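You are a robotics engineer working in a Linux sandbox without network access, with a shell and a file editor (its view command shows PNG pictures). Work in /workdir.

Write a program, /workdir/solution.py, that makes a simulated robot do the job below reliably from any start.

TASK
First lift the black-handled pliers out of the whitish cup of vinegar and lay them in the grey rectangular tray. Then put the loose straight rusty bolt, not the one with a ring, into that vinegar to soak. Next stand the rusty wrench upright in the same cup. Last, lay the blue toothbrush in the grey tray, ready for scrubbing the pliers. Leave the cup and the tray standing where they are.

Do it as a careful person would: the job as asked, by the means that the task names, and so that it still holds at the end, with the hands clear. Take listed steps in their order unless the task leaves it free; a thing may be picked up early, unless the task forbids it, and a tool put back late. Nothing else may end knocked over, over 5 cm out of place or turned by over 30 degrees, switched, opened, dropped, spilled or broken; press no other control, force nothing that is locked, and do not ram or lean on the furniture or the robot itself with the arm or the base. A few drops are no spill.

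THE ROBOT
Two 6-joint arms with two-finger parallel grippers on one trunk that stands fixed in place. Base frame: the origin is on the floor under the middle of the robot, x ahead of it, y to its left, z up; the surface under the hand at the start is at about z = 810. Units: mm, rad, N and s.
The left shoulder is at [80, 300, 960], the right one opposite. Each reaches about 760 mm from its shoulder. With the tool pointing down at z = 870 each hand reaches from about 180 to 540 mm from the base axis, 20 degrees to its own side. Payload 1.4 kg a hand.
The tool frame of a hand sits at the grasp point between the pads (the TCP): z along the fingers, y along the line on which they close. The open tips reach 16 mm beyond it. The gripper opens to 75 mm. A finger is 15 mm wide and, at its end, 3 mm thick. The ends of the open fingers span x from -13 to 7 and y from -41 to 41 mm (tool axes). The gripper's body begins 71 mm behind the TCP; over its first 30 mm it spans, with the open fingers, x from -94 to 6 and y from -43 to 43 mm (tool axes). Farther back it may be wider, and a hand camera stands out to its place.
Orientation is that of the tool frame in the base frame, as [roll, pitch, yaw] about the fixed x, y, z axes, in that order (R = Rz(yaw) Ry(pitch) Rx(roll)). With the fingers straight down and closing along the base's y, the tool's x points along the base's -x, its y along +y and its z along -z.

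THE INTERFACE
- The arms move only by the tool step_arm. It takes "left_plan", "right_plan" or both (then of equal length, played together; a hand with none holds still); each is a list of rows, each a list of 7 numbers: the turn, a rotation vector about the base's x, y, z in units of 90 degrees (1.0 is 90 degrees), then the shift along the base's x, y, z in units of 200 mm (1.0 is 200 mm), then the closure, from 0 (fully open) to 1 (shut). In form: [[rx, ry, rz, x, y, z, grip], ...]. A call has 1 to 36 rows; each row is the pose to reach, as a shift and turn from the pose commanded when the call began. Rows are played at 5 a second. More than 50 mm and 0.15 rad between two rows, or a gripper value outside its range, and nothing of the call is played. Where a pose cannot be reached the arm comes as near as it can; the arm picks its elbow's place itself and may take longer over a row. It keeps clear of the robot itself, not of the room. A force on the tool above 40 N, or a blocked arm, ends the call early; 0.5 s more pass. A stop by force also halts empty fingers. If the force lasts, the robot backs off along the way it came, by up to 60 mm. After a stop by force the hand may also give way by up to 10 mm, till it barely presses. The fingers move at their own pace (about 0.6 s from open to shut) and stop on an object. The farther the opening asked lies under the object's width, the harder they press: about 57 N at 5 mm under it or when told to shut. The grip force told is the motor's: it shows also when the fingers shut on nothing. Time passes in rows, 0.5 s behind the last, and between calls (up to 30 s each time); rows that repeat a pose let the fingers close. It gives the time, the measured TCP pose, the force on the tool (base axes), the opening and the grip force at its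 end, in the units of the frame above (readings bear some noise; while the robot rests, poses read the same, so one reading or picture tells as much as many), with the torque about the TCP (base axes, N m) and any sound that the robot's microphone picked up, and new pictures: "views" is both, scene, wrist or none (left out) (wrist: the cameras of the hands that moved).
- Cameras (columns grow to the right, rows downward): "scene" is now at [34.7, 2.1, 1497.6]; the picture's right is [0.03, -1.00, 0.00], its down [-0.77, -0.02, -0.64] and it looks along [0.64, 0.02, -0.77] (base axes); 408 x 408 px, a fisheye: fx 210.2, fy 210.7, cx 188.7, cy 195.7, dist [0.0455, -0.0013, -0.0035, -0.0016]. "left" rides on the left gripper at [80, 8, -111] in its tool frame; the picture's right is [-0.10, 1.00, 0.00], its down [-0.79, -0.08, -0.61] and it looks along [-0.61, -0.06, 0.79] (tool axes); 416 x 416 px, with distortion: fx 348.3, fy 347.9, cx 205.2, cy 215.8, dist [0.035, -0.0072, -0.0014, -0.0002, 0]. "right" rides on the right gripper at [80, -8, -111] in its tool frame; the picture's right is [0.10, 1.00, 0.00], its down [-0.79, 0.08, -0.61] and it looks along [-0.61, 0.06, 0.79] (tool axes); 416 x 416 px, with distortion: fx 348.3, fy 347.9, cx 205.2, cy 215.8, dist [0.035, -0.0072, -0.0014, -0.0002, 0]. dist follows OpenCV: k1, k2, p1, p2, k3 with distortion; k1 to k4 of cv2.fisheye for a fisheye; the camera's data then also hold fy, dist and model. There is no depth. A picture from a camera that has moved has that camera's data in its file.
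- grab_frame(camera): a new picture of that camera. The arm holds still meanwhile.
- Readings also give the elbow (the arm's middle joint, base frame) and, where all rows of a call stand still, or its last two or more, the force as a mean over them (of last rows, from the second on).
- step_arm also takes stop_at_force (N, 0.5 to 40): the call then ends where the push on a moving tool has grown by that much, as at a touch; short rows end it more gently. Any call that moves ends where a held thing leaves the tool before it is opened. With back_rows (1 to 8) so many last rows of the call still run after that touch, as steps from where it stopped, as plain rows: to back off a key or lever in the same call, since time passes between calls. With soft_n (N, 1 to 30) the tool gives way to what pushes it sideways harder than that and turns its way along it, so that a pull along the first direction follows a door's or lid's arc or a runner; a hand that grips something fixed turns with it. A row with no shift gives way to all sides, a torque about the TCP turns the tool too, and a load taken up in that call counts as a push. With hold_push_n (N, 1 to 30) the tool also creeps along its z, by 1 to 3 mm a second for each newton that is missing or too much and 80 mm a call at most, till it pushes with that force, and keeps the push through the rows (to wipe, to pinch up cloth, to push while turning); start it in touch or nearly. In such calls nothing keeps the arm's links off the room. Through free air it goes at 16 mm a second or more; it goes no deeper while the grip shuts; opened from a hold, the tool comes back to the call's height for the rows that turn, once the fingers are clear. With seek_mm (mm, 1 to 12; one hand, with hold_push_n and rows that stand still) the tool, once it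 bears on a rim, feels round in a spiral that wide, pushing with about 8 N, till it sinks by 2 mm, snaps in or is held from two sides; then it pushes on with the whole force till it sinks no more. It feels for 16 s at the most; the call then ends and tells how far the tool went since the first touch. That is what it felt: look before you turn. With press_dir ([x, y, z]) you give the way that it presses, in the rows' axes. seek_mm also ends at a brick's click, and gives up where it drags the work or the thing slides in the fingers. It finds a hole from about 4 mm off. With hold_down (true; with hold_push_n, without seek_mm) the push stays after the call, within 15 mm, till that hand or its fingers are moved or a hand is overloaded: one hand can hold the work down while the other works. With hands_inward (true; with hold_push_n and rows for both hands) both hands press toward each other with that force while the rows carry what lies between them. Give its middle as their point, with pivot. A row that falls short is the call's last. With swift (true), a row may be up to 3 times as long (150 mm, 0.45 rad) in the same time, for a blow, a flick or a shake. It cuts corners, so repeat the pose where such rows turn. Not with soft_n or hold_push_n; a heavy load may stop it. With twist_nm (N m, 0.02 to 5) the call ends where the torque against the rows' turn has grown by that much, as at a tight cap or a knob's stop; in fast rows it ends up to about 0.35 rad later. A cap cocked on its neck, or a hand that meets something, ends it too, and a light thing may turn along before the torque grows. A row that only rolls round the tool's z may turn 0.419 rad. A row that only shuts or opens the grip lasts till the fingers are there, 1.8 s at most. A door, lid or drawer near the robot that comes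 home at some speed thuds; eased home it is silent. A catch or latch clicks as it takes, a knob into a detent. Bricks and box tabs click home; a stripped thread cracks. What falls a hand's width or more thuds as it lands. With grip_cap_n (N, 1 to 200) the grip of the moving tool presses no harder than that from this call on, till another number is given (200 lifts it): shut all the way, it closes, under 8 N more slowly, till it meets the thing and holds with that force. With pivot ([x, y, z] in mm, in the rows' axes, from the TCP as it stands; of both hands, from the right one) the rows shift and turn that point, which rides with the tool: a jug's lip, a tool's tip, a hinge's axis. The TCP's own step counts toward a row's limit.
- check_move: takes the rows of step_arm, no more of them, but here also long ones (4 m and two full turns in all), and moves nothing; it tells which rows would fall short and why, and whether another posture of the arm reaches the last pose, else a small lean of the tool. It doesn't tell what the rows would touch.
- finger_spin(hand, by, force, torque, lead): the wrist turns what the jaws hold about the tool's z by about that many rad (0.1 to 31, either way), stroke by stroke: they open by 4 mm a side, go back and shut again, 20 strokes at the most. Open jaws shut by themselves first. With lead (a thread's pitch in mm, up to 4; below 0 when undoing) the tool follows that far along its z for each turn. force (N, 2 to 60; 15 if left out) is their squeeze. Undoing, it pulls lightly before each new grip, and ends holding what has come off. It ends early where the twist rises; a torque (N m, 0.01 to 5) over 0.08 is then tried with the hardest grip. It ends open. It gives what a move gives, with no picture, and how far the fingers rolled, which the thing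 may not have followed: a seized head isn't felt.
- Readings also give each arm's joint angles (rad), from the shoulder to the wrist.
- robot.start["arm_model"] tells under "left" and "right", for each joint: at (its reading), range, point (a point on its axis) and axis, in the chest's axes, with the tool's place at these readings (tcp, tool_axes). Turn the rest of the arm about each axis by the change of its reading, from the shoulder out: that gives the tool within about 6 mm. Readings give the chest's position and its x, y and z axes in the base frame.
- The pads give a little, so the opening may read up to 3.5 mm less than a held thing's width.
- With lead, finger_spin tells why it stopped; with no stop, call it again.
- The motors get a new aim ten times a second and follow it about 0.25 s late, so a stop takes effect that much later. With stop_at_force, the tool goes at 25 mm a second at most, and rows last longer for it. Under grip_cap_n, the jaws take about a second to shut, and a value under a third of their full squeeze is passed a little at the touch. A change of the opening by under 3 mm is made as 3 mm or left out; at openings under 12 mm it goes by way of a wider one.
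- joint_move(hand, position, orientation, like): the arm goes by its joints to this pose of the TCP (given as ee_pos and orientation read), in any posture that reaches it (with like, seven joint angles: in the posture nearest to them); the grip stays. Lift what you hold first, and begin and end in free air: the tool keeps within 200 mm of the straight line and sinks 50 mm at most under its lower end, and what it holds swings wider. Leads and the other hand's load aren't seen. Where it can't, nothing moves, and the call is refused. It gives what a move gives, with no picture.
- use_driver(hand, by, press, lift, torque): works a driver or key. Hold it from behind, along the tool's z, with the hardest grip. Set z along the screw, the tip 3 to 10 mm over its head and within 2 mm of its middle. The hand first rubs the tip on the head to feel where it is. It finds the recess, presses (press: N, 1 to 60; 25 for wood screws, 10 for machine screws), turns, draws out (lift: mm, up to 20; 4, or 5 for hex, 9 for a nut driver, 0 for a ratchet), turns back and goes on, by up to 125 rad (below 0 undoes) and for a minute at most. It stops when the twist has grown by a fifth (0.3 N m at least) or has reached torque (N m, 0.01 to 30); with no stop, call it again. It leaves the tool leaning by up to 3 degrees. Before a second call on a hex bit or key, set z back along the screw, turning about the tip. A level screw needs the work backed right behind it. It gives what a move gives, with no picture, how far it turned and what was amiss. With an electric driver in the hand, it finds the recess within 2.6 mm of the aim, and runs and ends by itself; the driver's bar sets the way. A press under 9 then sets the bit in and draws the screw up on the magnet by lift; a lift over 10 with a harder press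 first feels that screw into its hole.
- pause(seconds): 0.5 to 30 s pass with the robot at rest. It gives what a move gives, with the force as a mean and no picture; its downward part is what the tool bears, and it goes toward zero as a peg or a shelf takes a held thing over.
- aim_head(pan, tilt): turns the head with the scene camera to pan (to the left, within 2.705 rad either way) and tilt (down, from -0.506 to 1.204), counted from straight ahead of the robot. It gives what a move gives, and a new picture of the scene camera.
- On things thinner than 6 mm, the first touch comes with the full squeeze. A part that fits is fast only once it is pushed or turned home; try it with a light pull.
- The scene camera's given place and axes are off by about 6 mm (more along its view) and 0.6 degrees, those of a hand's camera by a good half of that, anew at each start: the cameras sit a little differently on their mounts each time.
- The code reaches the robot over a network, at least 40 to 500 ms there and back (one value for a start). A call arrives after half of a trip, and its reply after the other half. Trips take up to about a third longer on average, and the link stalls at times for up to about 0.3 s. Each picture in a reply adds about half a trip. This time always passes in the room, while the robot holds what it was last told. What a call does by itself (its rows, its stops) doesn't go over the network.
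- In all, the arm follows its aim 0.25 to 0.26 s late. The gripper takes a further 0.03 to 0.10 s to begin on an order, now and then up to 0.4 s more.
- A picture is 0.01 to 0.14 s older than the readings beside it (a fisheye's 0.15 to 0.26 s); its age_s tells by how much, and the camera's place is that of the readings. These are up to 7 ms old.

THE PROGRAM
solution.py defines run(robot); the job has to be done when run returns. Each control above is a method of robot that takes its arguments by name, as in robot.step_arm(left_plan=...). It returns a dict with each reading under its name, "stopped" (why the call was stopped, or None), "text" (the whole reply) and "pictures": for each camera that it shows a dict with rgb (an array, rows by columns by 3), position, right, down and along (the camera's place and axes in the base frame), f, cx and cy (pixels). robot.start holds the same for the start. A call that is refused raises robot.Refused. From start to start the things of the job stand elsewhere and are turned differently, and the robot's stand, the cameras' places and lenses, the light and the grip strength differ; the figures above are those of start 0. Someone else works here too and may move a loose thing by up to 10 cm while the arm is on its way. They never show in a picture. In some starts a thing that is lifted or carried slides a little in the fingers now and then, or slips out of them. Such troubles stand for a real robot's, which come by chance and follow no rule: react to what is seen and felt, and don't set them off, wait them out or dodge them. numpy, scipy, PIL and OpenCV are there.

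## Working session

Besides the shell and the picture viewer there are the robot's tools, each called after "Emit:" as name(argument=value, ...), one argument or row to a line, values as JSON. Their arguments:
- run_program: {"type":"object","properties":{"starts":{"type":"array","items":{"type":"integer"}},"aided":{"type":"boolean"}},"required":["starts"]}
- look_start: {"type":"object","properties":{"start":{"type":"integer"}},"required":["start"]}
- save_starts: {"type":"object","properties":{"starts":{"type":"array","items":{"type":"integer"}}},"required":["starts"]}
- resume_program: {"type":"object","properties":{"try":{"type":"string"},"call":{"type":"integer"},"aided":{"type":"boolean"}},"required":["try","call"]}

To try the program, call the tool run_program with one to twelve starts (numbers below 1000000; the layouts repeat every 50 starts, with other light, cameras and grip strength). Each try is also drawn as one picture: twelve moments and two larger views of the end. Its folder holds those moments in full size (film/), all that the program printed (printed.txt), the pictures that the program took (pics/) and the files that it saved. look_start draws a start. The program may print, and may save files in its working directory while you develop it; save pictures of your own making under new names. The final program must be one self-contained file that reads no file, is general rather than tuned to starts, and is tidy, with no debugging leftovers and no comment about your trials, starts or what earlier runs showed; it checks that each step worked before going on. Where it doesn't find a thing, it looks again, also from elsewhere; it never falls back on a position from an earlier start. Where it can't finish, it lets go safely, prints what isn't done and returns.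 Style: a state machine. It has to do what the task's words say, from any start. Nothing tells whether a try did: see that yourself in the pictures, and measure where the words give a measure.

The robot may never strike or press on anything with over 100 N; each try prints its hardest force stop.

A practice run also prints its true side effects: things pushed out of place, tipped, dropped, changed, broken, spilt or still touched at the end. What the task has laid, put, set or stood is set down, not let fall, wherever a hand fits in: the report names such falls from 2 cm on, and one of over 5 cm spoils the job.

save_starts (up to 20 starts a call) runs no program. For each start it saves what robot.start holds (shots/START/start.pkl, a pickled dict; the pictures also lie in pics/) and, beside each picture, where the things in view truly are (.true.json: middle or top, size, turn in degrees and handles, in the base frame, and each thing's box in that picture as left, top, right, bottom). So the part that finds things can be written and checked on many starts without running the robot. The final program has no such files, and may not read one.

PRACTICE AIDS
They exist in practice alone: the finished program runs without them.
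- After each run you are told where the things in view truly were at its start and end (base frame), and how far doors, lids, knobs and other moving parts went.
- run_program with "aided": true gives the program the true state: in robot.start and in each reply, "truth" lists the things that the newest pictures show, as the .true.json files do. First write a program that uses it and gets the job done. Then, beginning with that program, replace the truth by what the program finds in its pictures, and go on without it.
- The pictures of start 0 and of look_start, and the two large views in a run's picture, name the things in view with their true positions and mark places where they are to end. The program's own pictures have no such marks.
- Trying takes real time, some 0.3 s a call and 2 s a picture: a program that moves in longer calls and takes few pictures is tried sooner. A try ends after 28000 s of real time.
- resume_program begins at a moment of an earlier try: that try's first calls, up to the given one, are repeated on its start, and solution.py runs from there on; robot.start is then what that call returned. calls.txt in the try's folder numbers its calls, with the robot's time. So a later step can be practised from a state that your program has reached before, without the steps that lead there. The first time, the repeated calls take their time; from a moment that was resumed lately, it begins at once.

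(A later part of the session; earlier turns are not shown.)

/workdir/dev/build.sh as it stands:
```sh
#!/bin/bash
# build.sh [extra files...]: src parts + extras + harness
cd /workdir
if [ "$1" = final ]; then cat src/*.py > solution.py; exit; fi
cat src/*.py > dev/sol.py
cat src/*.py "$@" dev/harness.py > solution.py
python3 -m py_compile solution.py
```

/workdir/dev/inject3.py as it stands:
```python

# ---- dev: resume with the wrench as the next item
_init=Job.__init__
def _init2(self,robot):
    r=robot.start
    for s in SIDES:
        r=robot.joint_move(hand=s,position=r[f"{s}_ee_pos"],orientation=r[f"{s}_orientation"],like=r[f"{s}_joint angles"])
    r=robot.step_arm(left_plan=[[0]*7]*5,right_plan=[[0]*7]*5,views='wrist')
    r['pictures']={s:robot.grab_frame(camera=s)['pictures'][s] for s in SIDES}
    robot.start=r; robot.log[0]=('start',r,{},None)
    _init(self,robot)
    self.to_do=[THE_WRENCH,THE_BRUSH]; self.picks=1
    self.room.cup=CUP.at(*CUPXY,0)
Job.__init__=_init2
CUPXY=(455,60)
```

```bash
cd /workdir; cat src/00_about.py src/60_room.py src/70_planning.py
```

```text
"""Pliers from the vinegar into the tray, bolt and wrench into the vinegar, toothbrush into the tray.

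Both hand cameras sweep the table. Their pictures calibrate the arms and show where everything is,
by fitting outlines of the things. Each item is then looked at from close by, taken, inspected in
the fingers by the other hand's camera, set down, and looked for again to see that the step worked.
The state machine that does this is the class Job at the end of the file.
"""

# ---------------------------------------------------------------- the room

CUP_FLOOR, TRAY_FLOOR = TABLE + 4, TABLE + 2.5


def wall_gap(before, above):
    """The distance from an upright wall, of points so far before it and above its rim; below 0 behind it."""
    return np.hypot(np.maximum(before, 0), np.maximum(above, 0)) + np.minimum(np.maximum(before, above), 0)


def outside_cup(cup, points):
    share = np.clip((points[..., 2] - TABLE) / CUP_HEIGHT, 0, 1)
    return norm(points[..., :2] - cup.p[:2]) - (CUP_FLOOR_RADIUS + share * (CUP_RADIUS - 1.5 - CUP_FLOOR_RADIUS))


def outside_tray(tray, points):
    corner = np.abs((points - tray.p) @ tray.R[:, :2]) - (TRAY_HALF - 2 - 18)
    taper = 5 * np.clip(1 - (points[..., 2] - TABLE) / TRAY_HEIGHT, 0, 1)
    return norm(np.maximum(corner, 0)) + np.minimum(corner.max(-1), 0) - 18 + taper


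def joined(*solids):
    """Several (centres, radii) as one."""
    shape = np.broadcast_shapes(*[centres.shape[:-2] for centres, _ in solids])
    return (np.concatenate([np.broadcast_to(c, shape + c.shape[-2:]) for c, _ in solids], -2),
            np.concatenate([radii for _, radii in solids]))


def placed(solid, pose):
    return pose.carry(solid[:, :3]), solid[:, 3]


def hand_solid(tool, opening):
    fingers = tool.carry(finger_points(opening))
    return joined((fingers, np.zeros(fingers.shape[-2])), placed(PALM, tool))


def lowest(solid):
    return (solid[0][..., 2] - solid[1]).min(-1)


def between(first, second):
    """The gap between a stack of solids and a single one."""
    (centres, radii), (others, their_radii) = first, second
    flat = centres.reshape(-1, 3)
    gaps = np.concatenate([(cdist(part, others) - their_radii).min(1)
                           for part in np.array_split(flat, len(flat) // 1000 + 1)])
    return (gaps.reshape(centres.shape[:-1]) - radii).min(-1)


class Room:
    """What is known of the things on the table."""

    def __init__(self):
        self.cup = self.tray = None
        self.other_cups = []
        self.places = {}      # the pose of each item that is not in a hand
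        self.blocked = []     # spots of the cup's floor that the wrench did not get down to
        self.poor_viewpoints = []
        self.chart = Chart((200, -700), (900, 700), 4.0)
        self.clutter = None

    def map_clutter(self, views):
        """Marks where the table is unseen or not bare: a hole, a thing, its edge."""
        tones = []
        for view in views:
            seen = view.sees(self.chart.points)
            tone = sample(view.tones(2.0), view.project(self.chart.points)).mean(-1)
            tones.append(np.ma.masked_array(tone - np.percentile(tone[seen], 75) if seen.any() else tone, ~seen))
        dark = np.ma.median(np.ma.stack(tones), axis=0).filled(-1) < -0.4
        self.clutter = blur((dark | (self.chart.points[..., 0] < TABLE_LOW[0] + 20)).astype(np.float32), 4)

    def clutter_at(self, points):
        return 1 - sample(1 - self.clutter, (points[..., 1::-1] - self.chart.low[::-1]) / self.chart.step)

    def gap(self, solid, ignoring=(), beside=None):
        """How far a solid is from everything that stands or lies on the table.

        If it is to stay beside a point, whatever lies behind a wall from there counts as solid.
        """
        centres, radii = solid
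        gaps = [np.full(centres.shape[:-1], 200.0)]
        height = centres[..., 2] - TABLE
        for vessel, outside, rim, skin in ((self.cup, outside_cup, CUP_HEIGHT, 1.5),
                                           (self.tray, outside_tray, TRAY_HEIGHT, 1.0)):
            if vessel:
                out = outside(vessel, centres)
                side = np.sign(out if beside is None else outside(vessel, beside))
                gaps.append(wall_gap(side * out, height - rim) - skin)
        gaps += [wall_gap(outside_cup(cup, centres), height - CUP_HEIGHT) - 10 for cup in self.other_cups]
        gap = (np.min(gaps, 0) - radii).min(-1)
        things = [placed(item.shape.solid, place) for item, place in self.places.items() if item not in ignoring]
        return np.minimum(gap, between(solid, joined(*things))) if things else gap

    def in_cup(self, place):
        return outside_cup(self.cup, place.p) < 0 and abs(place.R[2, 0]) > 0.5

    def in_tray(self, item, place):
        return outside_tray(self.tray, placed(item.shape.solid, place)[0]).max() < 4

    def floor_under(self, point):
        return TRAY_FLOOR if self.tray and outside_tray(self.tray, point) < 0 else TABLE


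# ---------------------------------------------------------------- planning
# Every plan is the minimum of a cost over a few parameters. A cost of IMPOSSIBLE or more
# means that a joint limit or a needed gap is not kept.

IMPOSSIBLE = 1000.0
PAD = 0.5            # tool x of the middle of the pads' ends
BACKGROUND = 745.0   # the x from which on other things may stand
BOLT_HEAD = vec(-36, 0, 0)
HANDLE_GRIP = -65.0  # where along the pliers the fingers take the handles
TOPPLE_OPENING = 36.0


def shortfall(value, need, wish, weight):
    """No cost from the wished value up, the weight at the needed one, IMPOSSIBLE below that."""
    lack = np.maximum(wish - value, 0) / (wish - need)
    return np.where(lack > 1, IMPOSSIBLE * lack, weight * lack ** 2)


def reach_cost(arm, *tools):
    return shortfall(np.min([arm.slack(arm.solve(tool)) for tool in tools], 0), 0.03, 0.25, 4)


def arm_solid(arm, q, opening=None):
    """Hand, load and links of an arm at the joints q."""
    tool = arm.tool(q)
    load = [placed(arm.held.shape.solid, tool @ arm.hold)] if arm.held else []
    return joined(hand_solid(tool, arm.opening if opening is None else opening), arm.links(q), *load)


def free_gap(room, arm, q):
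    """The gap that an arm on its way keeps from the table, the things and the other arm."""
    solid, other = arm_solid(arm, q), arm.rig.other(arm)
    centres, radii = arm_solid(other, other.joints)
    return np.min([room.gap(solid), lowest(solid) - TABLE,
                   between(solid, (centres[::4], radii[::4] + 45))], 0)


def hand_cost(room, tool, opening, ignoring, need=3.0, beside=None):
    """The cost of a hand's nearness to things, where only its fingertips may touch the table."""
    return (shortfall(room.gap(hand_solid(tool, opening), ignoring, beside), need, need + 12, 6)
            + shortfall(lowest(placed(PALM, tool)) - TABLE, 6, 25, 4))


def plan_path(room, arm, goal):
    """A joint path to a goal, bowed as far as it takes to keep clear of everything."""
    start = arm.joints
    count = int(np.abs((goal - start) * LEVER).max() / 30) + 8
    t = np.linspace(0, 1, count)
    bows = np.stack([np.sin(math.pi * t ** 0.6), np.sin(math.pi * (1 - t) ** 0.6)], -1)
    straight = np.linspace(start, goal, count)
    ends = free_gap(room, arm, straight[[0, -1]])
    allowed = np.minimum(np.minimum(ends[0] + 150 * t, ends[1] + 150 * (1 - t)) - 2, 25)

    def bowed(swivel, *bends):
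        shoulder, elbow = (np.stack(bends[i::2], -1) @ bows.T for i in (0, 1))
        swing = swivel[:, None] * np.sin(math.pi * t)
        return straight + np.stack([swing, shoulder, elbow, -shoulder - elbow, 0 * swing, 0 * swing], -1)

    def cost(*parameters):
        paths = bowed(*parameters)
        return (shortfall((free_gap(room, arm, paths) - allowed).min(-1), -12, 0, 30)
                + shortfall(arm.slack(paths[:, 1:-1]).min(-1), -0.06, 0, 5) + 10 * norm(np.array(parameters).T) ** 2)

    if cost(*np.zeros((5, 1)))[0] < 1:
        return straight
    least, best = minimise(cost, [(-0.3, 0.3)] + [(-0.6, 0.2), (-0.5, 0.5)] * 2, size=32, rounds=6)
    if least >= IMPOSSIBLE:
        raise Trouble(f"the {arm.side} arm has no clear way")
    return bowed(*best[:, None])[0]


def plan_escape(room, arm, wish):
    """The end of a straight move that takes the hand and its load away from all it is near."""
    here = arm.pose

    def end(x, y, z, tip):
        return Pose(here.p + vec(x, y, z), here.R @ about(1, tip))

    def cost(x, y, z, tip):
        q = arm.solve(here.towards(end(x, y, z, tip)[:, None], np.linspace(0.08, 1, 9)))
        gaps = free_gap(room, arm, q)
        return (shortfall(gaps[:, -1], 0.4 * wish, wish, 60) + (np.maximum(4 - gaps, 0) ** 2).sum(-1)
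                + shortfall(arm.slack(q[:, 3:]).min(-1), -0.03, 0.15, 4)
                + z / 60 + (x ** 2 + y ** 2) / 30 ** 2 + (tip / 0.2) ** 2)

    return end(*minimise(cost, [(-70, 70), (-70, 70), (10, 200), (-0.4, 0.4)], size=64, rounds=8)[1])


def plan_view(room, arm, points, distance=260, steepness=60 * DEG, across=None, keep_off=None):
    """A tool pose from which an arm's camera sees the points, if it can across the given plane."""
    centre = points.mean(0)
    aim = np.array([0, -0.27, 1])
    straighten = about(0, -math.atan2(-aim[1], aim[2]))
    joints = arm.joints

    def camera(azimuth, dip, span, roll):
        R = about(2, azimuth) @ about(1, math.pi / 2 + dip) @ about(2, math.pi / 2 + roll)
        return Pose(centre - span[..., None] * R[..., 2], R @ straighten)

    def cost(azimuth, dip, span, roll):
        eye = camera(azimuth, dip, span, roll)
        q = arm.solve(eye @ arm.mount.inverse())
        seen = sample(arm.lens.free, arm.lens.pixels(eye.inverse().carry(points))).mean(-1)
        sight = centre + unit(eye.p - centre)[:, None] * np.arange(70, 200, 10)[:, None], np.zeros(13)
        other = arm.rig.other(arm)
        hidden = np.minimum(room.gap(sight, ITEMS), between(sight, hand_solid(other.pose, other.opening)))
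        hand = hand_solid(arm.tool(q), FULL_OPENING)[0]
        before_shelf = np.maximum(BACKGROUND - hand[..., 0], hand[..., 2] - TABLE - 160).min(-1)
        total = (shortfall(before_shelf, 0, 20, 2) + shortfall(arm.slack(q), 0.03, 0.2, 2)
                 + shortfall(free_gap(room, arm, q), 20, 45, 4) + 0.3 * norm(q - joints)
                 + 25 * (1 - seen) + ((span - distance) / 70) ** 2 + ((dip - steepness) / (14 * DEG)) ** 2
                 + 5 * np.clip(1 - hidden / 20, 0, 1)
                 + sum(8 * np.maximum(1 - norm(eye.p - spot) / 140, 0) for spot in room.poor_viewpoints))
        if across is not None:
            total += 12 * (1 - (unit(eye.p - centre) @ across) ** 2)
        if keep_off is not None:
            total += shortfall(between(arm_solid(arm, q), keep_off), 55, 100, 5)
        return total

    facing = bearing(arm.side, centre)
    least, best = minimise(cost, [(facing - 1.6, facing + 1.6), (10 * DEG, 89 * DEG), (190, 560), (-2.2, 2.2)])
    if least >= IMPOSSIBLE:
        raise Trouble(f"the {arm.side} hand cannot get a view")
    return camera(*best) @ arm.mount.inverse()


def grasp(item, place, grip, station, pitch, lean, skew):
    """The tool pose that takes a lying item, and the item's pose in the tool frame.

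    The fingers close across the item at x = station, their ends on the floor. They are pitched
    along the item and lean across it; the camera is on the item's -x side unless flipped.
    Fingers that stand askew turn the item by that angle as they close.
    """
    _, _, width, flip, _ = grip
    axes = tool_axes(flip, pitch)
    R = about(2, place.yaw + skew) @ about(0, lean) @ axes
    point = place.p + np.asarray(station)[..., None] * place.R[..., 0]
    floor = place.p[..., 2] - item.shape.rest.p[2]
    drop = -(R[..., 2, :] @ finger_points(width)[:18].T).min(-1)
    pad = vec(PAD, 0, np.maximum((floor + drop + PAD * R[..., 2, 0] - point[..., 2]) / -R[..., 2, 2], 0))
    turned = flipped(axes) @ item.shape.rest.R
    return Pose(point - apply(R, pad), R), Pose(pad - np.asarray(station)[..., None] * turned[..., 0], turned)


def opening_for(width, lean, skew):
    """How far the fingers open for an item. Leaning ones stay close to it, or the upper would ride over it."""
    return (width + np.maximum(22 - 45 * np.abs(lean), 13) + 12 * np.abs(np.sin(skew))) / np.cos(skew)


def grasp_cost(room, arm, item, place, grip, need, station, pitch, lean, skew):
    """The cost of a grasp. If the gap needed is below 0, a finger may brush a wall on its way down."""
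    tool, hold = grasp(item, place, grip, station, pitch, lean, skew)
    opening = opening_for(grip[2], lean, skew)
    depth = hold.p[..., 2] + station * hold.R[..., 2, 0]
    x, _, z = np.moveaxis(hold.carry(np.array([(x, 0, s * h) for x, h in item.shoulders for s in (1, -1)])), -1, 0)
    beside = np.maximum(x - FINGER_FRONT, np.interp(-z, -FINGER[:, 0], FINGER[:, 1]) - x).min(-1)
    total = (grip[4] + reach_cost(arm, tool, backed(tool, 75), raised(tool, 50)) + shortfall(beside, 1.5, 5, 2)
             + hand_cost(room, tool, opening, [item], need, place.p) + shortfall(-depth, -17, -12, 12)
             + (pitch / (25 * DEG)) ** 2 + (2 * lean / item.lean) ** 2 + (skew / (20 * DEG)) ** 2)
    if need < 0:
        total += shortfall(room.gap(hand_solid(backed(tool, 40), opening), [item], place.p), 5, 12, 10)
    if skew.any():
        fingers = tool.carry(finger_points(opening)[:, :24]), np.zeros(24)
        total += (shortfall(between(fingers, placed(item.shape.solid, place)), 3, 6, 2)
                  + shortfall(room.gap(placed(item.shape.solid, tool @ hold), [item]), -10, 5, 12))
    return total


def resting(item, hold, level, roll, slope, floor):
    """The tool pose at which a held item, rolled and sloped from a level pose, meets the floor."""
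    thing = level @ Pose(np.zeros(3), about(1, slope) @ about(0, roll) @ item.shape.rest.R)
    tool = thing @ hold.inverse()
    low = lowest(joined(placed(item.shape.solid, thing), (tool.carry(finger_points(24)[:18]), np.zeros(18))))
    return raised(tool, floor - low)


# The three ways of setting an item down are alike in form. Each has the grips that suit it, the
# bounds of its parameters, the tool pose and the cost for these, the entry pose from which the
# tool goes straight down, and how much farther it then presses on so that the item is in touch.

class IntoTray:
    """Ways of laying an item in the tray."""
    press = 3

    def __init__(self, room, item):
        self.room, self.item, self.grips = room, item, item.grips
        self.bounds = [(-35, 35), (-45, 45), (0, 2), (-0.4, 0.4), (-0.8, 0.8), (-0.2, 0.2), (0, 12)]

    def tool(self, arm, hold, x, y, reverse, yaw, roll, slope, height):
        level = self.room.tray @ lying(x, y, yaw + math.pi * (reverse > 1), 0)
        return resting(self.item, hold, level, roll, slope, TRAY_FLOOR + height)

    def entry(self, tool, hold):
        return raised(tool, TRAY_HEIGHT + 30)

    def cost(self, arm, hold, opening, x, y, reverse, yaw, roll, slope, height):
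        room, tool = self.room, self.tool(arm, hold, x, y, reverse, yaw, roll, slope, height)
        centres, radii = placed(self.item.shape.solid, tool @ hold)
        inside = -(outside_tray(room.tray, centres) + radii).max(-1)
        total = (reach_cost(arm, tool, self.entry(tool, hold)) + shortfall(inside, 3, 13, 8)
                 + hand_cost(room, tool, opening + 10, [THE_PLIERS, self.item])
                 + (roll / (13 * DEG)) ** 2 + (slope / (5 * DEG)) ** 2 + height / 2)
        if self.item is THE_PLIERS:
            return total + np.maximum(16 - y * np.sign(room.tray.R[:, 1] @ (room.tray.p - FOOT["right"])), 0) / 8
        if THE_PLIERS in room.places:
            others, their_radii = placed(PLIERS.solid, room.places[THE_PLIERS])
            beside = between((centres * [1, 1, 0], radii), (others * [1, 1, 0], their_radii))
            total += np.clip(6 - beside, 0, 12) * 0.7
        return total


class IntoCup:
    """Ways of lowering an item, free end first, into the cup."""

    def __init__(self, room, item):
        self.room, self.item, self.grips = room, item, item.grips
        self.stands = item is THE_WRENCH
        self.press = 9 if self.stands else 0
        self.bounds = [(-0.9, 0.9), (-0.45, 0.45), (-0.25, 0.25), (-24, 24), (-24, 24), (0, 14 if self.stands else 90)]

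    def foot(self, hold):
        """The direction of the item's free end, and that end, in the tool frame."""
        axis = hold.R[..., 0] * np.sign((hold.R[..., 0] * (hold.p - vec(0, 0, 10))).sum(-1))[..., None]
        return axis, hold.p + axis * (self.item.shape.solid[:, 0] + self.item.shape.solid[:, 3]).max()

    def tool(self, arm, hold, swing, lean, roll, x, y, height):
        axis, foot = self.foot(hold)
        tilt = math.pi / 2 - np.arctan2(axis[..., 2], axis[..., 0]) + lean
        R = tool_axes(bearing(arm.side, self.room.cup.p) + swing, tilt, roll)
        return Pose(self.room.cup.p + vec(x, y, CUP_FLOOR - TABLE + height) - apply(R, foot), R)

    def entry(self, tool, hold):
        foot = tool.p + apply(tool.R, self.foot(hold)[1])
        return raised(tool, TABLE + CUP_HEIGHT + 22 - foot[..., 2])

    def cost(self, arm, hold, opening, swing, lean, roll, x, y, height):
        room, tool = self.room, self.tool(arm, hold, swing, lean, roll, x, y, height)
        centres, radii = placed(self.item.shape.solid, tool @ hold)
        inside, depth = -outside_cup(room.cup, centres) - radii, TABLE + CUP_HEIGHT - centres[..., 2]
        total = (reach_cost(arm, tool, self.entry(tool, hold)) + (swing / 0.6) ** 2
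                 + hand_cost(room, tool, opening + 22, [self.item, THE_BOLT], need=4))
        if not self.stands:    # the bolt goes in head first, as its head could catch on the rim
            head = (tool @ hold).carry(BOLT_HEAD[None])[..., 0, 2]
            return (total + shortfall(np.where(depth > -5, inside, 30).min(-1), 5, 14, 6)
                    + shortfall(TABLE + CUP_HEIGHT - head, 20, 30, 2) + height / 4 + 15 * np.maximum(lean + 0.2, 0))
        # The wrench is leaned with its flat on the nearest part of the rim, just enough for friction to hold it.
        offset, up = vec(x, y, 0), -apply(tool.R, self.foot(hold)[0])
        at_foot, at_rim = (np.where(part, inside, 30).min(-1) for part in (depth > 90, np.abs(depth) < 8))
        total += (shortfall(at_foot, 1.5, 6, 6) + shortfall(at_rim, -2, 1, 2) + ((at_rim - 1.5) / 3) ** 2
                  + (norm(up[..., :2] - 0.235 * unit(offset)[..., :2]) / 0.05) ** 2 + height / 2
                  + ((offset * tool.R[..., 1]).sum(-1) / 7) ** 2)
        if THE_BOLT in room.places:
            others, their_radii = placed(BOLT.solid, room.places[THE_BOLT])
            lower = centres * [1, 1, 0] + 100 * EZ * (depth < 90)[..., None]
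            total += np.clip(5 - between((lower, radii), (others * [1, 1, 0], their_radii)), 0, 16)
        return total + sum(np.maximum(20 - norm(offset[..., :2] - spot), 0) for spot in room.blocked)


class OntoTable:
    """Ways of laying an item on bare table, near the arm that is nearest to its goal and pointing away from it."""
    press = 3

    def __init__(self, room, item):
        self.room, self.item = room, item
        self.grips = [(*item.shank, flip, 0) for flip in (0, math.pi)]
        goal = room.tray if item.goal == "tray" else room.cup
        self.next_foot = min(FOOT.values(), key=lambda foot: norm(foot - goal.p))
        self.bounds = [(300, 520), (-420, 420), (-math.pi, math.pi), (-0.4, 0.4), (-0.15, 0.15)]

    def tool(self, arm, hold, x, y, yaw, roll, slope):
        return resting(self.item, hold, lying(x, y, yaw), roll, slope, TABLE)

    def entry(self, tool, hold):
        return raised(tool, 50)

    def spot_cost(self, thing):
        solid = placed(self.item.shape.solid, thing)
        return (shortfall(self.room.gap(solid, [self.item]), 20, 70, 10) + 40 * self.room.clutter_at(solid[0]).max(-1)
                + (np.maximum(norm((thing.p - self.next_foot)[..., :2]) - 400, 0) / 25) ** 2)

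    def cost(self, arm, hold, opening, x, y, yaw, roll, slope):
        tool = self.tool(arm, hold, x, y, yaw, roll, slope)
        away = (heading(yaw) * unit((vec(x, y, 0) - self.next_foot) * [1, 1, 0])).sum(-1)
        return (reach_cost(arm, tool, self.entry(tool, hold)) + self.spot_cost(tool @ hold) + 3 * (1 - away)
                + hand_cost(self.room, tool, opening + 12, [self.item], need=10)
                + (roll / (12 * DEG)) ** 2 + (slope / (5 * DEG)) ** 2)


def plan_grasp(room, arms, item, way, lean, skew=0.0, need=3.0):
    """The cheapest arm, grip and (station, pitch, lean, skew) from which the way can be gone, or None."""
    place, plans = room.places[item], []
    for arm, grip in itertools.product(arms, way.grips):
        bounds = [grip[:2], (-30 * DEG, 52 * DEG), (-lean, lean), (-skew, skew)]

        def taking(*how):
            return grasp_cost(room, arm, item, place, grip, need, *how)

        def both(*how):
            hold = grasp(item, place, grip, *how[:4])[1]
            return taking(*how[:4]) + way.cost(arm, hold, grip[2], *how[4:])

        if minimise(taking, bounds, size=96, rounds=5)[0] < IMPOSSIBLE:
            cost, how = minimise(both, bounds + way.bounds, rounds=14)
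            plans.append((cost, arm, grip, how[:4]))
    best = min(plans, key=lambda plan: plan[0], default=[IMPOSSIBLE])
    return best[1:] if best[0] < IMPOSSIBLE else None


def plan_release(arm, way, near=None):
    """The tool pose at which the held item is to be let go, if it can near an earlier one; or None."""
    def cost(*how):
        total = way.cost(arm, arm.hold, arm.opening, *how)
        if near:
            tool = way.tool(arm, arm.hold, *how)
            total += norm(tool.p - near.p) / 15 + 2 * norm(tool.R - near.R).sum(-1)
        return total

    least, how = minimise(cost, way.bounds, rounds=16)
    return way.tool(arm, arm.hold, *how) if least < IMPOSSIBLE else None


def plan_topple(room, arms):
    """The best arm and tool pose at which leaning fingers, as they close, tip the wrench off its edge."""
    place, plans = room.places[THE_WRENCH], []
    flat = WRENCH.at(*place.p[:2], place.yaw, room.floor_under(place.p))
    for arm, flip, sign in itertools.product(arms, (0, math.pi), (1, -1)):
        def tool_at(station, pitch, lean):
            return grasp(THE_WRENCH, flat, (0, 0, TOPPLE_OPENING, flip, 0), station, pitch, sign * lean, 0)[0]

        def cost(station, pitch, lean):
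            tool = tool_at(station, pitch, lean)
            return (reach_cost(arm, tool, backed(tool, 75))
                    + hand_cost(room, tool, TOPPLE_OPENING, [THE_WRENCH], beside=place.p)
                    + (station / 30) ** 2 + (pitch / (20 * DEG)) ** 2 + ((lean - 33 * DEG) / (6 * DEG)) ** 2)

        least, how = minimise(cost, [(-45, 40), (-30 * DEG, 40 * DEG), (22 * DEG, 42 * DEG)], size=64)
        plans.append((least, arm, tool_at(*how)))
    least, arm, tool = min(plans, key=lambda plan: plan[0])
    if least >= IMPOSSIBLE:
        raise Trouble("no hand can tip the wrench off its edge")
    return arm, tool


def handle_grasp(place, behind, swing, tilt):
    """The tool pose that takes both handles of the standing pliers, with the fingers on the rim."""
    across = place.R[:, 1]
    R = tool_axes(math.atan2(across[1], across[0]) + math.pi * (behind - 0.5) + swing, tilt)
    point = place.p + HANDLE_GRIP * place.R[:, 0]
    tool = Pose(point - apply(R, vec(-3, 0, 3)), R)
    return raised(tool, TABLE + CUP_HEIGHT - (tool.p + apply(R, vec(FINGER_FRONT, 0, 0)))[..., 2])


def plan_handle_grasp(room, arms):
    """The best arm and (behind, swing, tilt) for drawing the pliers out of the cup."""
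    place, plans = room.places[THE_PLIERS], []
    for arm, behind in itertools.product(arms, (0, 1)):
        def cost(swing, tilt, back, tip):
            tool = handle_grasp(place, behind, swing, tilt)
            up = Pose(raised(backed(tool, back), 160).p, tool.R @ about(1, -tip))
            body = placed(PALM, tool)
            return (reach_cost(arm, tool, raised(tool, 45), up) + shortfall(room.gap(body, [THE_PLIERS]), 3, 15, 4)
                    + shortfall(lowest(body) - TABLE, 6, 25, 4) + (swing / (5 * DEG)) ** 2
                    + ((tilt - 80 * DEG) / (8 * DEG)) ** 2 + (back / 15) ** 2 + (tip / 0.2) ** 2)

        least, how = minimise(cost, [(-0.35, 0.35), (55 * DEG, 90 * DEG), (0, 35), (0, 0.3)], size=64)
        plans.append((least, arm, (behind, *how[:2])))
    least, arm, how = min(plans, key=lambda plan: plan[0])
    if least >= IMPOSSIBLE:
        raise Trouble("the pliers' handles are out of reach")
    return arm, how


def plan_laying_arc(room, arm):
    """Tool poses that set the nose of the hanging pliers on bare table and swing them down flat."""
    way, nose = OntoTable(room, THE_PLIERS), vec(79, 0, 0)
    face_up = about(0, math.pi * (arm.hold.R[2, 2] > 0))
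    slopes = np.linspace(66, 4, 12) * DEG

    def arc(x, y, yaw):
        R = about(2, yaw)[..., None, :, :] @ about(1, slopes) @ face_up
        return Pose(vec(x, y, TABLE + 2)[..., None, :] - R @ nose, R)

    def cost(x, y, yaw):
        things = arc(x, y, yaw)[:, [0, 4, 8, 11]]
        tools = things @ arm.hold.inverse()
        return (reach_cost(arm, raised(tools[:, 0], 45), tools[:, 1], tools[:, 2], tools[:, 3])
                + way.spot_cost(things[:, 3]) + hand_cost(room, tools, FULL_OPENING, [THE_PLIERS], need=10).max(-1)
                + norm(things.p[:, 0] - arm.pose.p) / 200)

    least, how = minimise(cost, [(230, 480), (-420, 420), (math.pi - 1.7, math.pi + 1.7)], size=96)
    if least >= IMPOSSIBLE:
        raise Trouble("there is no room to lay the pliers down")
    return arc(*how) @ arm.hold.inverse()
```

```bash
cd /workdir; cat src/80_job.py; cat dev/harness.py; ls runs | tail -30
```

```text
# ----------------------------------------------------------------- the job

class State(Enum):
    """The states of the job. Each is handled by the method of its name, which returns the next."""
    SWEEP = auto()      # both hands take pictures of the whole table
    SURVEY = auto()     # find cup, tray and items in them
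    CHOOSE = auto()     # tick the current item off, or decide how to take it
    DRAW = auto()       # lift the pliers out of the cup by their handles
    LAY = auto()        # lay them flat, to be taken anew at their joint
    TOPPLE = auto()     # lay the wrench flat if it has come to stand on its edge
    PICK = auto()       # take a lying item
    CARRY = auto()      # bring it over the place where it is to go
    INSPECT = auto()    # see how it sits in the fingers, and where that place is now
    LOWER = auto()      # set it down
    RELEASE = auto()    # let go and withdraw
    SEEK = auto()       # see where the item is now
    RECOVER = auto()    # get clear after trouble
    GIVE_UP = auto()    # set down what is held and let go
    FINISH = auto()     # park the hands


# Tool poses: x, y towards the arm's own side, z, and tilt and roll in degrees.
SWEEP = ((340, 360, 900, 5, -10), (400, 470, 1020, 15, -10), (400, 260, 1020, 15, 10), (420, 170, 1030, 25, 80),
         (600, 160, 1040, 62, 105), (470, 50, 1030, 30, 0), (400, 100, 1030, 25, -80), (290, 60, 1020, 15, 5))
PARKED = (250, 520, 1020, 15, 0)
MOST_SETBACKS, MOST_PICKS = 10, 12     # per item
SURE_RIM, SURE_IN_CUP = 0.42, 0.5      # matches from which these count as found
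FAINT_RIM = 0.22                       # one that confirms a known place, but cannot correct it


def own_side_pose(side, x, y, z, tilt, roll):
    sign = 1 if side == "left" else -1
    point = vec(x, sign * y, z)
    return Pose(point, tool_axes(bearing(side, point), tilt * DEG, sign * roll * DEG))


def change(shape, before, after):
    """How far a shape moves at most between two poses."""
    return norm(after.carry(shape.points) - before.carry(shape.points)).max()


class Job:
    def __init__(self, robot):
        self.rig, self.room = Rig(robot), Room()
        self.arms = list(self.rig.arms.values())
        self.to_do = list(ITEMS)
        self.setbacks = self.picks = self.sweeps = self.inspections = 0
        self.calibrated = False
        self.views = []
        self.arm = self.way = self.target = None   # who carries the item, how, and to which tool pose
        self.expected = None                       # where the item was last seen or let go
        self.set_down = False                      # whether it was last let go at its goal
        self.rumour = None                         # a new place of cup or tray that only one view has shown

    @property
    def item(self):
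        return self.to_do[0]

    @property
    def helper(self):
        return self.rig.other(self.arm)

    def run(self):
        state = State.SWEEP
        while state:
            try:
                state = getattr(self, state.name.lower())()
            except (Trouble, ValueError, IndexError, cv2.error) as trouble:    # or a picture beyond use
                print(f"Trouble in {state.name}: {trouble}.")
                self.setbacks += 1
                if state in (State.GIVE_UP, State.FINISH):
                    state = State.FINISH if self.setbacks < MOST_SETBACKS + 4 else None
                else:
                    state = State.RECOVER if self.setbacks <= MOST_SETBACKS else State.GIVE_UP
        for item in self.to_do:
            print(f"Not done: the {item.name} into the {item.goal}.")

    # Moves and looks that several states use.

    def travel(self, arm, pose):
        arm.follow(plan_path(self.room, arm, arm.solve(pose)), "carry" if arm.held else "fast")

    def withdraw(self, arm, wish=35):
        if free_gap(self.room, arm, arm.joints) < 0.7 * wish:
            arm.glide(plan_escape(self.room, arm, wish))

    def park(self, arm):
        pose = own_side_pose(arm.side, *PARKED)
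        if norm(arm.pose.p - pose.p) > 30:
            self.withdraw(arm)
            self.travel(arm, pose)

    def free_hand(self, arm):
        """Gets an empty hand clear and open, with the other one out of its way."""
        self.park(self.rig.other(arm))
        self.withdraw(arm)
        if arm.closure:
            arm.grip(FULL_OPENING)

    def observe(self, arm, points, **wishes):
        self.withdraw(arm)
        if arm.closure:
            arm.grip(FULL_OPENING)
        self.travel(arm, plan_view(self.room, arm, points, **wishes))
        return arm.look()

    def approach(self, tool, press):
        """Brings the open fingers down around a lying item."""
        self.arm.glide(backed(tool, 20))
        self.arm.settle(backed(tool, 20), within=1.5)
        with suppress(Trouble):    # the fingertips are meant to meet the table
            self.arm.glide(raised(tool, -press))

    def close_on(self, width):
        """Shuts the fingers on the item and checks that they hold something of its width."""
        arm = self.arm
        arm.grip(0, rows=6)
        if abs(arm.opening - width + 1.5) > 0.15 * width + 3:
            raise Trouble(f"the fingers closed to {arm.opening:.0f} mm on the {self.item.name}")
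        arm.held, self.set_down = self.item, False
        del self.room.places[self.item]

    def let_go(self):
        """Opens the fingers: a little, or over the cup as far as there is room."""
        room, arm = self.room, self.arm
        if arm.held:
            self.expected = room.places[arm.held] = arm.pose @ arm.hold
        arm.held = None
        arm.relax()
        openings = [arm.opening + 12]
        if outside_cup(room.cup, arm.pose.p) < 0:
            openings += [opening for opening in np.linspace(arm.opening + 22, FULL_OPENING, 5)
                         if opening <= arm.opening + 22 or room.gap(hand_solid(arm.pose, opening), ITEMS) > 3]
        arm.grip(max(openings))

    def unseen(self, what, view):
        """The trouble that a view does not show something. Later views are taken from elsewhere."""
        self.room.poor_viewpoints.append(view.pose.p)
        return Trouble(f"{what} cannot be seen")

    def update_vessel(self, name, view):
        """Corrects the place of the cup or the tray from a view. Returns how far it has moved.

        That it stands somewhere quite else is believed once two views agree on it.
        """
        shape, outside = {"cup": (CUP, outside_cup), "tray": (TRAY, outside_tray)}[name]
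        before = getattr(self.room, name)
        score, place = find_again(shape, before, view)
        rival, elsewhere = find_shifted(shape, before, view)
        if rival > max(score + 0.1, SURE_RIM):
            rumour, self.rumour = self.rumour or before, elsewhere
            if min(norm(elsewhere.p - before.p), norm(elsewhere.p - rumour.p)) > 15:
                raise self.unseen(f"the {name}'s rim", view)
            score, place = rival, elsewhere
        if score < FAINT_RIM:
            raise self.unseen(f"the {name}'s rim", view)
        if score < SURE_RIM:
            return 0.0
        self.rumour = None
        shift, depth = place.p - before.p, unit((before.p - view.pose.p) * [1, 1, 0])
        if abs(shift @ depth) < 12:    # distance is what a single view tells worst
            place = place.shifted(-0.7 * (shift @ depth) * depth)
        place = shape.at(*place.p[:2], before.yaw + wrap(place.yaw - before.yaw, shape.period))
        for item, pose in self.room.places.items():
            if norm(shift) > 12 and outside(before, pose.p) < 0:
                self.room.places[item] = place @ before.inverse() @ pose
        setattr(self.room, name, place)
        return change(shape, before, place)

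    def spot(self, item, views, low=TABLE_LOW, high=TABLE_HIGH):
        """Notes an item's place if the views show it lying within a rectangle."""
        found = find_lying(item.shape, views, low, high)
        if item is THE_WRENCH and self.picks:    # it may have fallen on its edge
            found += [(score, Pose(place.p, place.R @ about(0, math.pi / 2)))
                      for score, place in find_lying(WRENCH_ON_EDGE, views, low, high)]
        score, place = max(found, key=lambda result: result[0], default=(0.0, None))
        if score > item.sure:
            self.room.places[item] = raised(place, self.room.floor_under(place.p) - TABLE)
        return score > item.sure

    def spot_in_cup(self, item, views):
        """Notes an item's place if the views show it in the cup."""
        cup = self.room.cup
        score, place = find_handles(cup, views) if item is THE_PLIERS else find_in_cup(item, cup, views)
        if score < SURE_IN_CUP - 0.1 * self.set_down:
            return False
        self.room.places[item] = place
        return True

    # The states.

    def sweep(self):
        for arm in self.arms:
            self.withdraw(arm, 35 if self.room.cup else 130)
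            self.park(arm)
        self.sweeps += 1
        self.views = []
        for arm in self.arms:
            self.free_hand(arm)
            for station in SWEEP:
                variation = RANDOM.uniform(-1, 1, 5) * (20, 30, 0, 4, 10) * (self.sweeps > 1)
                pose = own_side_pose(arm.side, *station + variation)
                if self.sweeps == 1 or free_gap(self.room, arm, arm.solve(pose)) > 20:
                    self.travel(arm, pose)
                    self.views.append(arm.look())
            self.park(arm)
        if not self.calibrated and calibrate_arms(self.rig, self.views) > 2.5:
            raise Trouble("the pictures of the table do not agree")
        self.calibrated = True
        return State.SURVEY

    def survey(self):
        room, views, self.views = self.room, self.views, []
        cups = [cup for score, cup in find_lying(CUP, views) if score > SURE_RIM]
        if room.cup:
            near = [cup for cup in cups if norm(cup.p - room.cup.p) < 120]
            room.cup = near[0] if near else room.cup
        else:
            handles = [find_handles(cup, clearest(views, CUP, cup, 6))[0] for cup in cups]
            if max(handles, default=0) < SURE_IN_CUP:
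                raise Trouble("no cup with pliers in it was found")
            room.cup = cups[np.argmax(handles)]
        room.other_cups = [cup for cup in cups if norm(cup.p - room.cup.p) > 80]
        for score, tray in find_lying(TRAY, views)[:1]:
            room.tray = tray if score > SURE_RIM else room.tray
        room.map_clutter(views)
        for item in self.to_do:
            room.places.pop(item, None)
            if not (item is THE_PLIERS and self.spot_in_cup(item, clearest(views, CUP, room.cup, 6))):
                self.spot(item, views)
        if not room.tray:
            raise Trouble("the tray was not found")
        if self.item not in room.places and self.set_down:
            print(f"The {self.item.name} is hidden from view: let go in the {self.item.goal}, and nowhere else.")
            room.places[self.item] = self.expected
        if self.item not in room.places:
            raise Trouble(f"the {self.item.name} was not found")
        return State.CHOOSE

    def choose(self):
        room, item = self.room, self.item
        if item not in room.places or not room.tray:
            return State.SWEEP
        self.expected = place = room.places[item]
        if room.in_cup(place) if item.goal == "cup" else self.set_down and room.in_tray(item, place):
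            print(f"Done: the {item.name} into the {item.goal}.")
            self.to_do.pop(0)
            self.setbacks = self.picks = 0
            self.expected, self.set_down = None, False
            room.poor_viewpoints.clear()
            return State.CHOOSE if self.to_do else State.FINISH
        self.picks += 1
        if self.picks > MOST_PICKS:
            return State.GIVE_UP
        if room.in_cup(place):
            return State.DRAW
        return State.PICK if place.R[2, 2] > 0.5 else State.TOPPLE

    def draw(self):
        room = self.room
        self.arm, how = plan_handle_grasp(room, self.arms)
        arm = self.arm
        self.free_hand(arm)
        tool = handle_grasp(room.places[THE_PLIERS], *how)
        self.travel(arm, raised(backed(tool, 30), 50))
        points = np.vstack([room.cup.carry(CUP.points), room.places[THE_PLIERS].carry(HANDLES.points)])
        side_view = self.observe(self.helper, points, distance=330, steepness=35 * DEG, across=tool.R[:, 1],
                                 keep_off=arm_solid(arm, arm.solve(tool)))
        if self.update_vessel("cup", side_view) > 12:
            return State.CHOOSE
        if not self.spot_in_cup(THE_PLIERS, [side_view, arm.look()]):
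            raise self.unseen("the pliers' handles", side_view)
        tool = handle_grasp(room.places[THE_PLIERS], *how)
        arm.glide(raised(tool, 32))
        arm.settle(raised(tool, 32))
        arm.glide(tool)
        arm.settle(tool, within=3, tries=2)
        hold = arm.pose.inverse() @ room.places[THE_PLIERS]
        arm.hold = hold.shifted(-EY * (hold.p + HANDLE_GRIP * hold.R[:, 0]))
        self.close_on(63)
        for _ in range(3):
            arm.glide(plan_escape(room, arm, 45))
            if lowest(placed(PLIERS.solid, arm.pose @ arm.hold)) > TABLE + CUP_HEIGHT + 15:
                return State.LAY
        raise Trouble("the pliers do not come clear of the cup")

    def lay(self):
        arm = self.arm
        self.park(self.helper)
        arc = plan_laying_arc(self.room, arm)
        self.travel(arm, raised(arc[0], 45))
        arm.settle(raised(arc[0], 45), within=6)
        arm.follow(np.vstack([arm.line(arc[0]), arm.solve(arc)]), "slow")
        arm.settle(arc[-1], within=4, tries=2)
        self.let_go()
        arm.glide(backed(arm.pose, 60))
        return State.SEEK

    def topple(self):
        self.arm, tool = plan_topple(self.room, self.arms)
        arm = self.arm
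        self.free_hand(arm)
        self.travel(arm, backed(tool, 75))
        arm.grip(TOPPLE_OPENING)
        self.approach(tool, 2)
        arm.grip(0, rows=6)
        arm.grip(TOPPLE_OPENING)
        arm.glide(backed(tool, 75))
        return State.SEEK

    def pick(self):
        room, item = self.room, self.item
        to_goal, aside = (IntoTray if item.goal == "tray" else IntoCup)(room, item), OntoTable(room, item)
        lean, skew = item.lean, 55 * DEG
        for self.way, *limits in ((to_goal, lean), (aside, lean), (aside, lean, skew), (aside, 2.5 * lean, skew),
                                  (aside, max(2.5 * lean, 20 * DEG), skew, -8)):    # ever more daring
            if plan := plan_grasp(room, self.arms, item, self.way, *limits):
                break
        else:
            raise Trouble(f"no hand can take the {item.name}")
        self.arm, grip, how = plan
        arm, width = self.arm, grip[2]
        self.free_hand(arm)
        self.travel(arm, backed(grasp(item, room.places[item], grip, *how)[0], 75))
        score, place = find_again(item.shape, room.places[item], arm.look())
        if score < item.sure - 0.1:
            return State.SEEK
        room.places[item] = place
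        tool, arm.hold = grasp(item, place, grip, *how)
        arm.grip(opening_for(width, *how[2:]))
        self.approach(tool, 6)
        self.close_on(width)
        arm.glide(raised(backed(tool, 25 * (abs(how[2]) > lean)), 50))    # leaning fingers are under a rim
        self.inspections = 0
        return State.CARRY

    def carry(self):
        arm = self.arm
        self.target = plan_release(arm, self.way, near=self.target if self.inspections else None)
        if not self.target:
            self.way, self.inspections = OntoTable(self.room, self.item), 0
            self.target = plan_release(arm, self.way)
        if not self.target:
            raise Trouble(f"the {self.item.name} cannot be set down as it is held")
        entry = self.way.entry(self.target, arm.hold)
        needed = joined(*[arm_solid(arm, arm.solve(pose)) for pose in (entry, self.target)])
        if (not self.inspections or norm(entry.R - arm.pose.R).max() > 0.6
                or between(needed, arm_solid(self.helper, self.helper.joints)) < 55):
            self.park(self.helper)
            self.inspections = 0
        self.travel(arm, entry)
        arm.settle(entry, within=3)
        return State.INSPECT

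    def inspect(self):
        room, arm, item = self.room, self.arm, self.item
        to_goal = not isinstance(self.way, OntoTable)
        if self.inspections:
            view = self.helper.look()
        else:
            rim = room.cup.carry(CUP.points) if item.goal == "cup" else room.tray.carry(TRAY.points)
            points = np.vstack([(arm.pose @ arm.hold).carry(item.shape.points)] + [rim[::3]] * to_goal)
            view = self.observe(self.helper, points, distance=340, steepness=(35 if item.goal == "cup" else 45) * DEG,
                                across=arm.pose.R[:, 1], keep_off=arm_solid(arm, arm.solve(self.target)))
        self.inspections += 1
        score, hold = find_held(item.shape, arm.pose, arm.hold, view)
        if score < 0.3:
            raise self.unseen(f"the {item.name} in the fingers", view)
        moved = max(change(item.shape, arm.hold, hold), self.update_vessel(item.goal, view) if to_goal else 0)
        if moved < (3 if isinstance(self.way, IntoCup) else 6) + 2 * self.inspections:
            return State.LOWER
        if self.inspections > 5:
            raise Trouble(f"the {item.name} does not stay still in the fingers")
        arm.hold = hold
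        return State.CARRY

    def lower(self):
        arm, target = self.arm, self.target
        entry = self.way.entry(target, arm.hold)
        for share in np.linspace(0, 1, math.ceil(norm(entry.p - target.p) / 50) + 1)[1:]:
            goal = entry.towards(target, share)
            arm.glide(goal)
            if arm.pose.p[2] - goal.p[2] > 19:
                if isinstance(self.way, IntoCup):
                    foot = target.p + target.R @ self.way.foot(arm.hold)[1]
                    self.room.blocked.append((foot - self.room.cup.p)[:2])
                arm.glide(entry)
                raise Trouble(f"the {self.item.name} does not go down")
        arm.settle(raised(target, -self.way.press), within=2.5, tries=2)
        return State.RELEASE

    def release(self):
        self.let_go()
        self.set_down = not isinstance(self.way, OntoTable)
        self.arm.glide(plan_escape(self.room, self.arm, 40))
        return State.SEEK

    def seek(self):
        room, item = self.room, self.item
        centre = vec(*self.expected.p[:2], TABLE)
        arms = sorted(self.arms, key=lambda arm: norm(FOOT[arm.side] - centre))
        for arm in self.arms:
            self.withdraw(arm)
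        if item is not THE_BRUSH and (norm(centre - room.cup.p) < 100 or item not in room.places):
            views, points = [], room.cup.carry(box_points((-40, -40, 30), (40, 40, 180), 60))
            for arm, steepness in zip(arms * 2, (75, 65, 89, 50)):
                self.free_hand(arm)
                views.append(self.observe(arm, points, steepness=steepness * DEG))
                if len(views) > 1 and self.spot_in_cup(item, views):
                    return State.CHOOSE
        views = []
        for arm, radius in zip((arms[0], *arms), (115, 170, 170)):
            self.free_hand(arm)
            points = centre + radius * heading(np.arange(12) * math.pi / 6)
            views.append(self.observe(arm, points, distance=170 + 1.4 * radius))
            if self.spot(item, views, centre[:2] - radius, centre[:2] + radius):
                if self.set_down and item.goal == "tray":
                    self.update_vessel("tray", views[-1])
                return State.CHOOSE
        return State.SWEEP

    def recover(self):
        arm = self.arm
        if arm and arm.held and not arm.is_empty:
            self.withdraw(arm)
            if arm.opening > 45:
                return State.LAY
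            self.inspections = 0
            if self.setbacks % 3 == 0:
                self.way = OntoTable(self.room, self.item)
            return State.CARRY
        if arm and arm.closure:
            self.let_go()
        return State.SEEK if self.expected else State.SWEEP

    def give_up(self):
        arm = self.arm
        if arm and arm.held and not arm.is_empty:
            self.withdraw(arm)
            if arm.opening > 45:
                self.lay()
                return State.FINISH
            self.park(self.helper)
            way = OntoTable(self.room, self.item)
            height = lowest(arm_solid(arm, arm.joints)) - TABLE
            target = plan_release(arm, way) or raised(arm.pose, -height)
            self.travel(arm, way.entry(target, arm.hold))
            arm.glide(raised(target, -5))
        if arm and arm.closure:
            self.let_go()
        return State.FINISH

    def finish(self):
        for arm in self.arms:
            if not arm.held:
                self.park(arm)
        return None


def run(robot):
    Job(robot).run()

# ---- dev harness
import pickle as _pk, time as _time, traceback as _tb
class _Spy:
    def __init__(s,r): s._r=r; s.start=r.start; s.Refused=r.Refused; s.log=[('start',r.start,{},None)]; s.truth={}; s.tag=''; s._t(r.start); s.fits=[]; s.pics=0
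    def _t(s,res):
        for x in res.get('truth') or []: s.truth[x['name']]=x
    def __getattr__(s,n):
        f=getattr(s._r,n)
        def g(**k):
            res=f(**k); s.log.append((s.tag or n,res,k,_state())); s._t(res)
            if res.get('stopped'): dbg('   STOP',len(s.log)-1,res['stopped'])
            return res
        return g
_JOB=[]
def _P(p): return None if p is None else (np.array(p.p),np.array(p.R))
def _state():
    if not _JOB: return None
    j=_JOB[0]
    st={s:dict(trail=a.trail.copy(),offset=a.offset,mount=_P(a.mount),base=_P(a.base),command=a.command,held=a.held and a.held.name,hold=_P(a.hold)) for s,a in j.rig.arms.items()}
    st['room']=dict(cup=_P(j.room.cup),tray=_P(j.room.tray),places={i.name:_P(p) for i,p in j.room.places.items()},others=[_P(c) for c in j.room.other_cups],target=_P(j.target))
    return st
_dbgf=None
def dbg(*a):
    global _dbgf
    if _dbgf is None: _dbgf=open('dbg.txt','w')
    _dbgf.write(' '.join(str(x) for x in a)+'\n'); _dbgf.flush()
np.set_printoptions(precision=1,suppress=True,linewidth=170)
def _wrap_state(name):
    f=getattr(Job,name)
    def g(self):
        _JOB[:]=[self]; SPY.tag=name; t=_time.process_time(); n=len(SPY.log)
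        dbg(name.upper(),self.to_do[0].name if self.to_do else '','call',n,'pic',SPY.pics,'t=%.0f'%self.rig.reply['clock'])
        try: return f(self)
        except Trouble as e: dbg('   TROUBLE',e); raise
        except Exception: dbg(_tb.format_exc()); raise
        finally:
            if _time.process_time()-t>8: dbg('   cpu %.0f'%(_time.process_time()-t))
    setattr(Job,name,g)
for _s in State: _wrap_state(_s.name.lower())
_look=Arm.look
def _look2(self):
    v=_look(self); v.n=len(SPY.log)-1; SPY.pics+=1; return v
Arm.look=_look2
_NAMES={id(globals()[k]):k for k in ('BOLT','WRENCH','WRENCH_ON_EDGE','BRUSH','PLIERS','HANDLES','CUP','TRAY')}
def _note(kind,shape,score,pose,views,extra=''):
    SPY.fits.append((kind,_NAMES[id(shape)],score,_P(pose),[v.n for v in views]))
    dbg('   #%d'%(len(SPY.fits)-1),kind,_NAMES[id(shape)],'%.2f'%score,pose.p,'yaw %.0f'%(pose.yaw/DEG),extra)
def _w(name,after):
    f=globals().get(name)
    if f is None: return
    def g(*a,**k):
        r=f(*a,**k); after(r,*a,**k); return r
    globals()[name]=g
_w('find_lying',lambda r,shape,views,*a:r and _note('lying',shape,*r[0],clearest(views,shape,r[0][1]),'next %s'%[round(float(x[0]),2) for x in r[1:3]]))
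_w('find_again',lambda r,shape,place,view,*a,**k:_note('again',shape,*r,[view],'moved %s %.1f'%(r[1].p-place.p,wrap(r[1].yaw-place.yaw)/DEG)))
_w('find_shifted',lambda r,shape,place,view:_note('shifted',shape,*r,[view]))
_w('find_handles',lambda r,cup,views:_note('handles',HANDLES,*r,views[:3]))
_w('find_held',lambda r,shape,tool,hold,view:_note('held',shape,r[0],tool@r[1],[view],'slid %s pitch %.0f chg %.0f'%(r[1].p-hold.p,turn_of(r[1].R@hold.R.T)[1]/DEG,change(shape,hold,r[1]))))
_w('find_in_cup',lambda r,item,cup,views,*a:_note('incup',item.shape,*r,views[:3],'tilt %.0f'%(np.arccos(abs(r[1].R[2,0]))/DEG)))
_w('calibrate_arms',lambda r,rig,views:dbg('   mismatch %.2f'%r))
_w('plan_grasp',lambda r,room,arms,item,way,*lim:dbg("   grasp",len(lim),type(way).__name__,r and (r[0].side,way.grips.index(r[1]),r[2]/[1,DEG,DEG,DEG])))
_settle=Arm.settle
def _settle2(self,goal,*a,**k):
    e=self.pose.p-goal.p; n=len(SPY.log); _settle(self,goal,*a,**k); dbg('   settle',e,'->',self.pose.p-goal.p,len(SPY.log)-n)
Arm.settle=_settle2
_grip=Arm.grip
def _grip2(self,opening,*a,**k):
    _grip(self,opening,*a,**k)
    if opening==0: dbg('   closed to',self.opening)
Arm.grip=_grip2
_run=run
def run(robot):
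    global SPY
    SPY=_Spy(robot)
    try: _run(SPY)
    finally: _pk.dump(SPY.log,open('log.pkl','wb')); _pk.dump(SPY.fits,open('fits.pkl','wb'))
028_start122
028_start127
028_start133
029_start35
029_start36
029_start37
029_start38
029_start39
030_start40
030_start41
030_start42
030_start43
030_start44
031_start41
032_start141
032_start165
032_start183
032_start41
032_start91
032_start92
033_start45
033_start46
033_start47
033_start48
033_start49
034_start1337
034_start2009
034_start3026
034_start541
034_start742
```

```bash
cd /workdir; ls runs/034_start2009; cat runs/034_start2009/printed.txt; sed -n 175,215p runs/034_start2009/calls.txt | cut -c1-160; awk 'length>120' src/*.py
```

```text
calls.txt
film
film.png
pics
printed.txt
solution.py
Done: the pliers into the tray.
Trouble in CARRY: the right arm stopped in row 7 (right hand): the held thing left the tool; the commanded pose is now the measured one.
Trouble in SURVEY: the bolt was not found.
Trouble in LOWER: the bolt does not go down.
Trouble in LOWER: the bolt does not go down.
Trouble in LOWER: the bolt does not go down.
Trouble in LOWER: the bolt does not go down.
Trouble in LOWER: the bolt does not go down.
Trouble in LOWER: the bolt does not go down.
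Trouble in LOWER: the bolt does not go down.
Trouble in LOWER: the bolt does not go down.
Trouble in LOWER: the bolt does not go down.
Not done: the bolt into the cup.
Not done: the wrench into the cup.
Not done: the toothbrush into the tray.
175 463.1 s step_arm
176 463.3 s grab_frame
177 467.0 s step_arm
178 467.2 s grab_frame
179 471.4 s step_arm
180 471.5 s grab_frame
181 475.9 s step_arm
182 478.1 s step_arm
183 478.3 s grab_frame
184 480.4 s step_arm
185 480.6 s grab_frame
186 483.3 s step_arm
187 483.5 s grab_frame
188 487.4 s step_arm
189 487.6 s grab_frame
190 490.2 s step_arm
191 490.3 s grab_frame
192 494.9 s step_arm
193 495.0 s grab_frame
194 498.6 s step_arm
195 498.7 s grab_frame
196 503.5 s step_arm
197 503.6 s grab_frame
198 508.4 s step_arm
199 530.0 s step_arm
200 530.2 s grab_frame
201 532.2 s step_arm
202 534.4 s step_arm
203 535.5 s step_arm
204 536.6 s step_arm
205 537.6 s step_arm
206 538.7 s step_arm
207 540.4 s step_arm
208 547.0 s step_arm
209 549.2 s step_arm
210 553.4 s step_arm
211 554.4 s step_arm
212 555.5 s step_arm
213 562.5 s step_arm
214 562.6 s grab_frame
215 565.0 s step_arm
```

```bash
cd /workdir; sed -e 's/\[THE_WRENCH,THE_BRUSH\]/[THE_BOLT,THE_WRENCH,THE_BRUSH]/' -e 's/CUPXY=(455,60)/CUPXY=(628,207)/' dev/inject3.py > dev/inject4.py; dev/build.sh dev/inject4.py; tail -5 dev/inject4.py
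```

```text
    _init(self,robot)
    self.to_do=[THE_BOLT,THE_WRENCH,THE_BRUSH]; self.picks=1
    self.room.cup=CUP.at(*CUPXY,0)
Job.__init__=_init2
CUPXY=(628,207)
```

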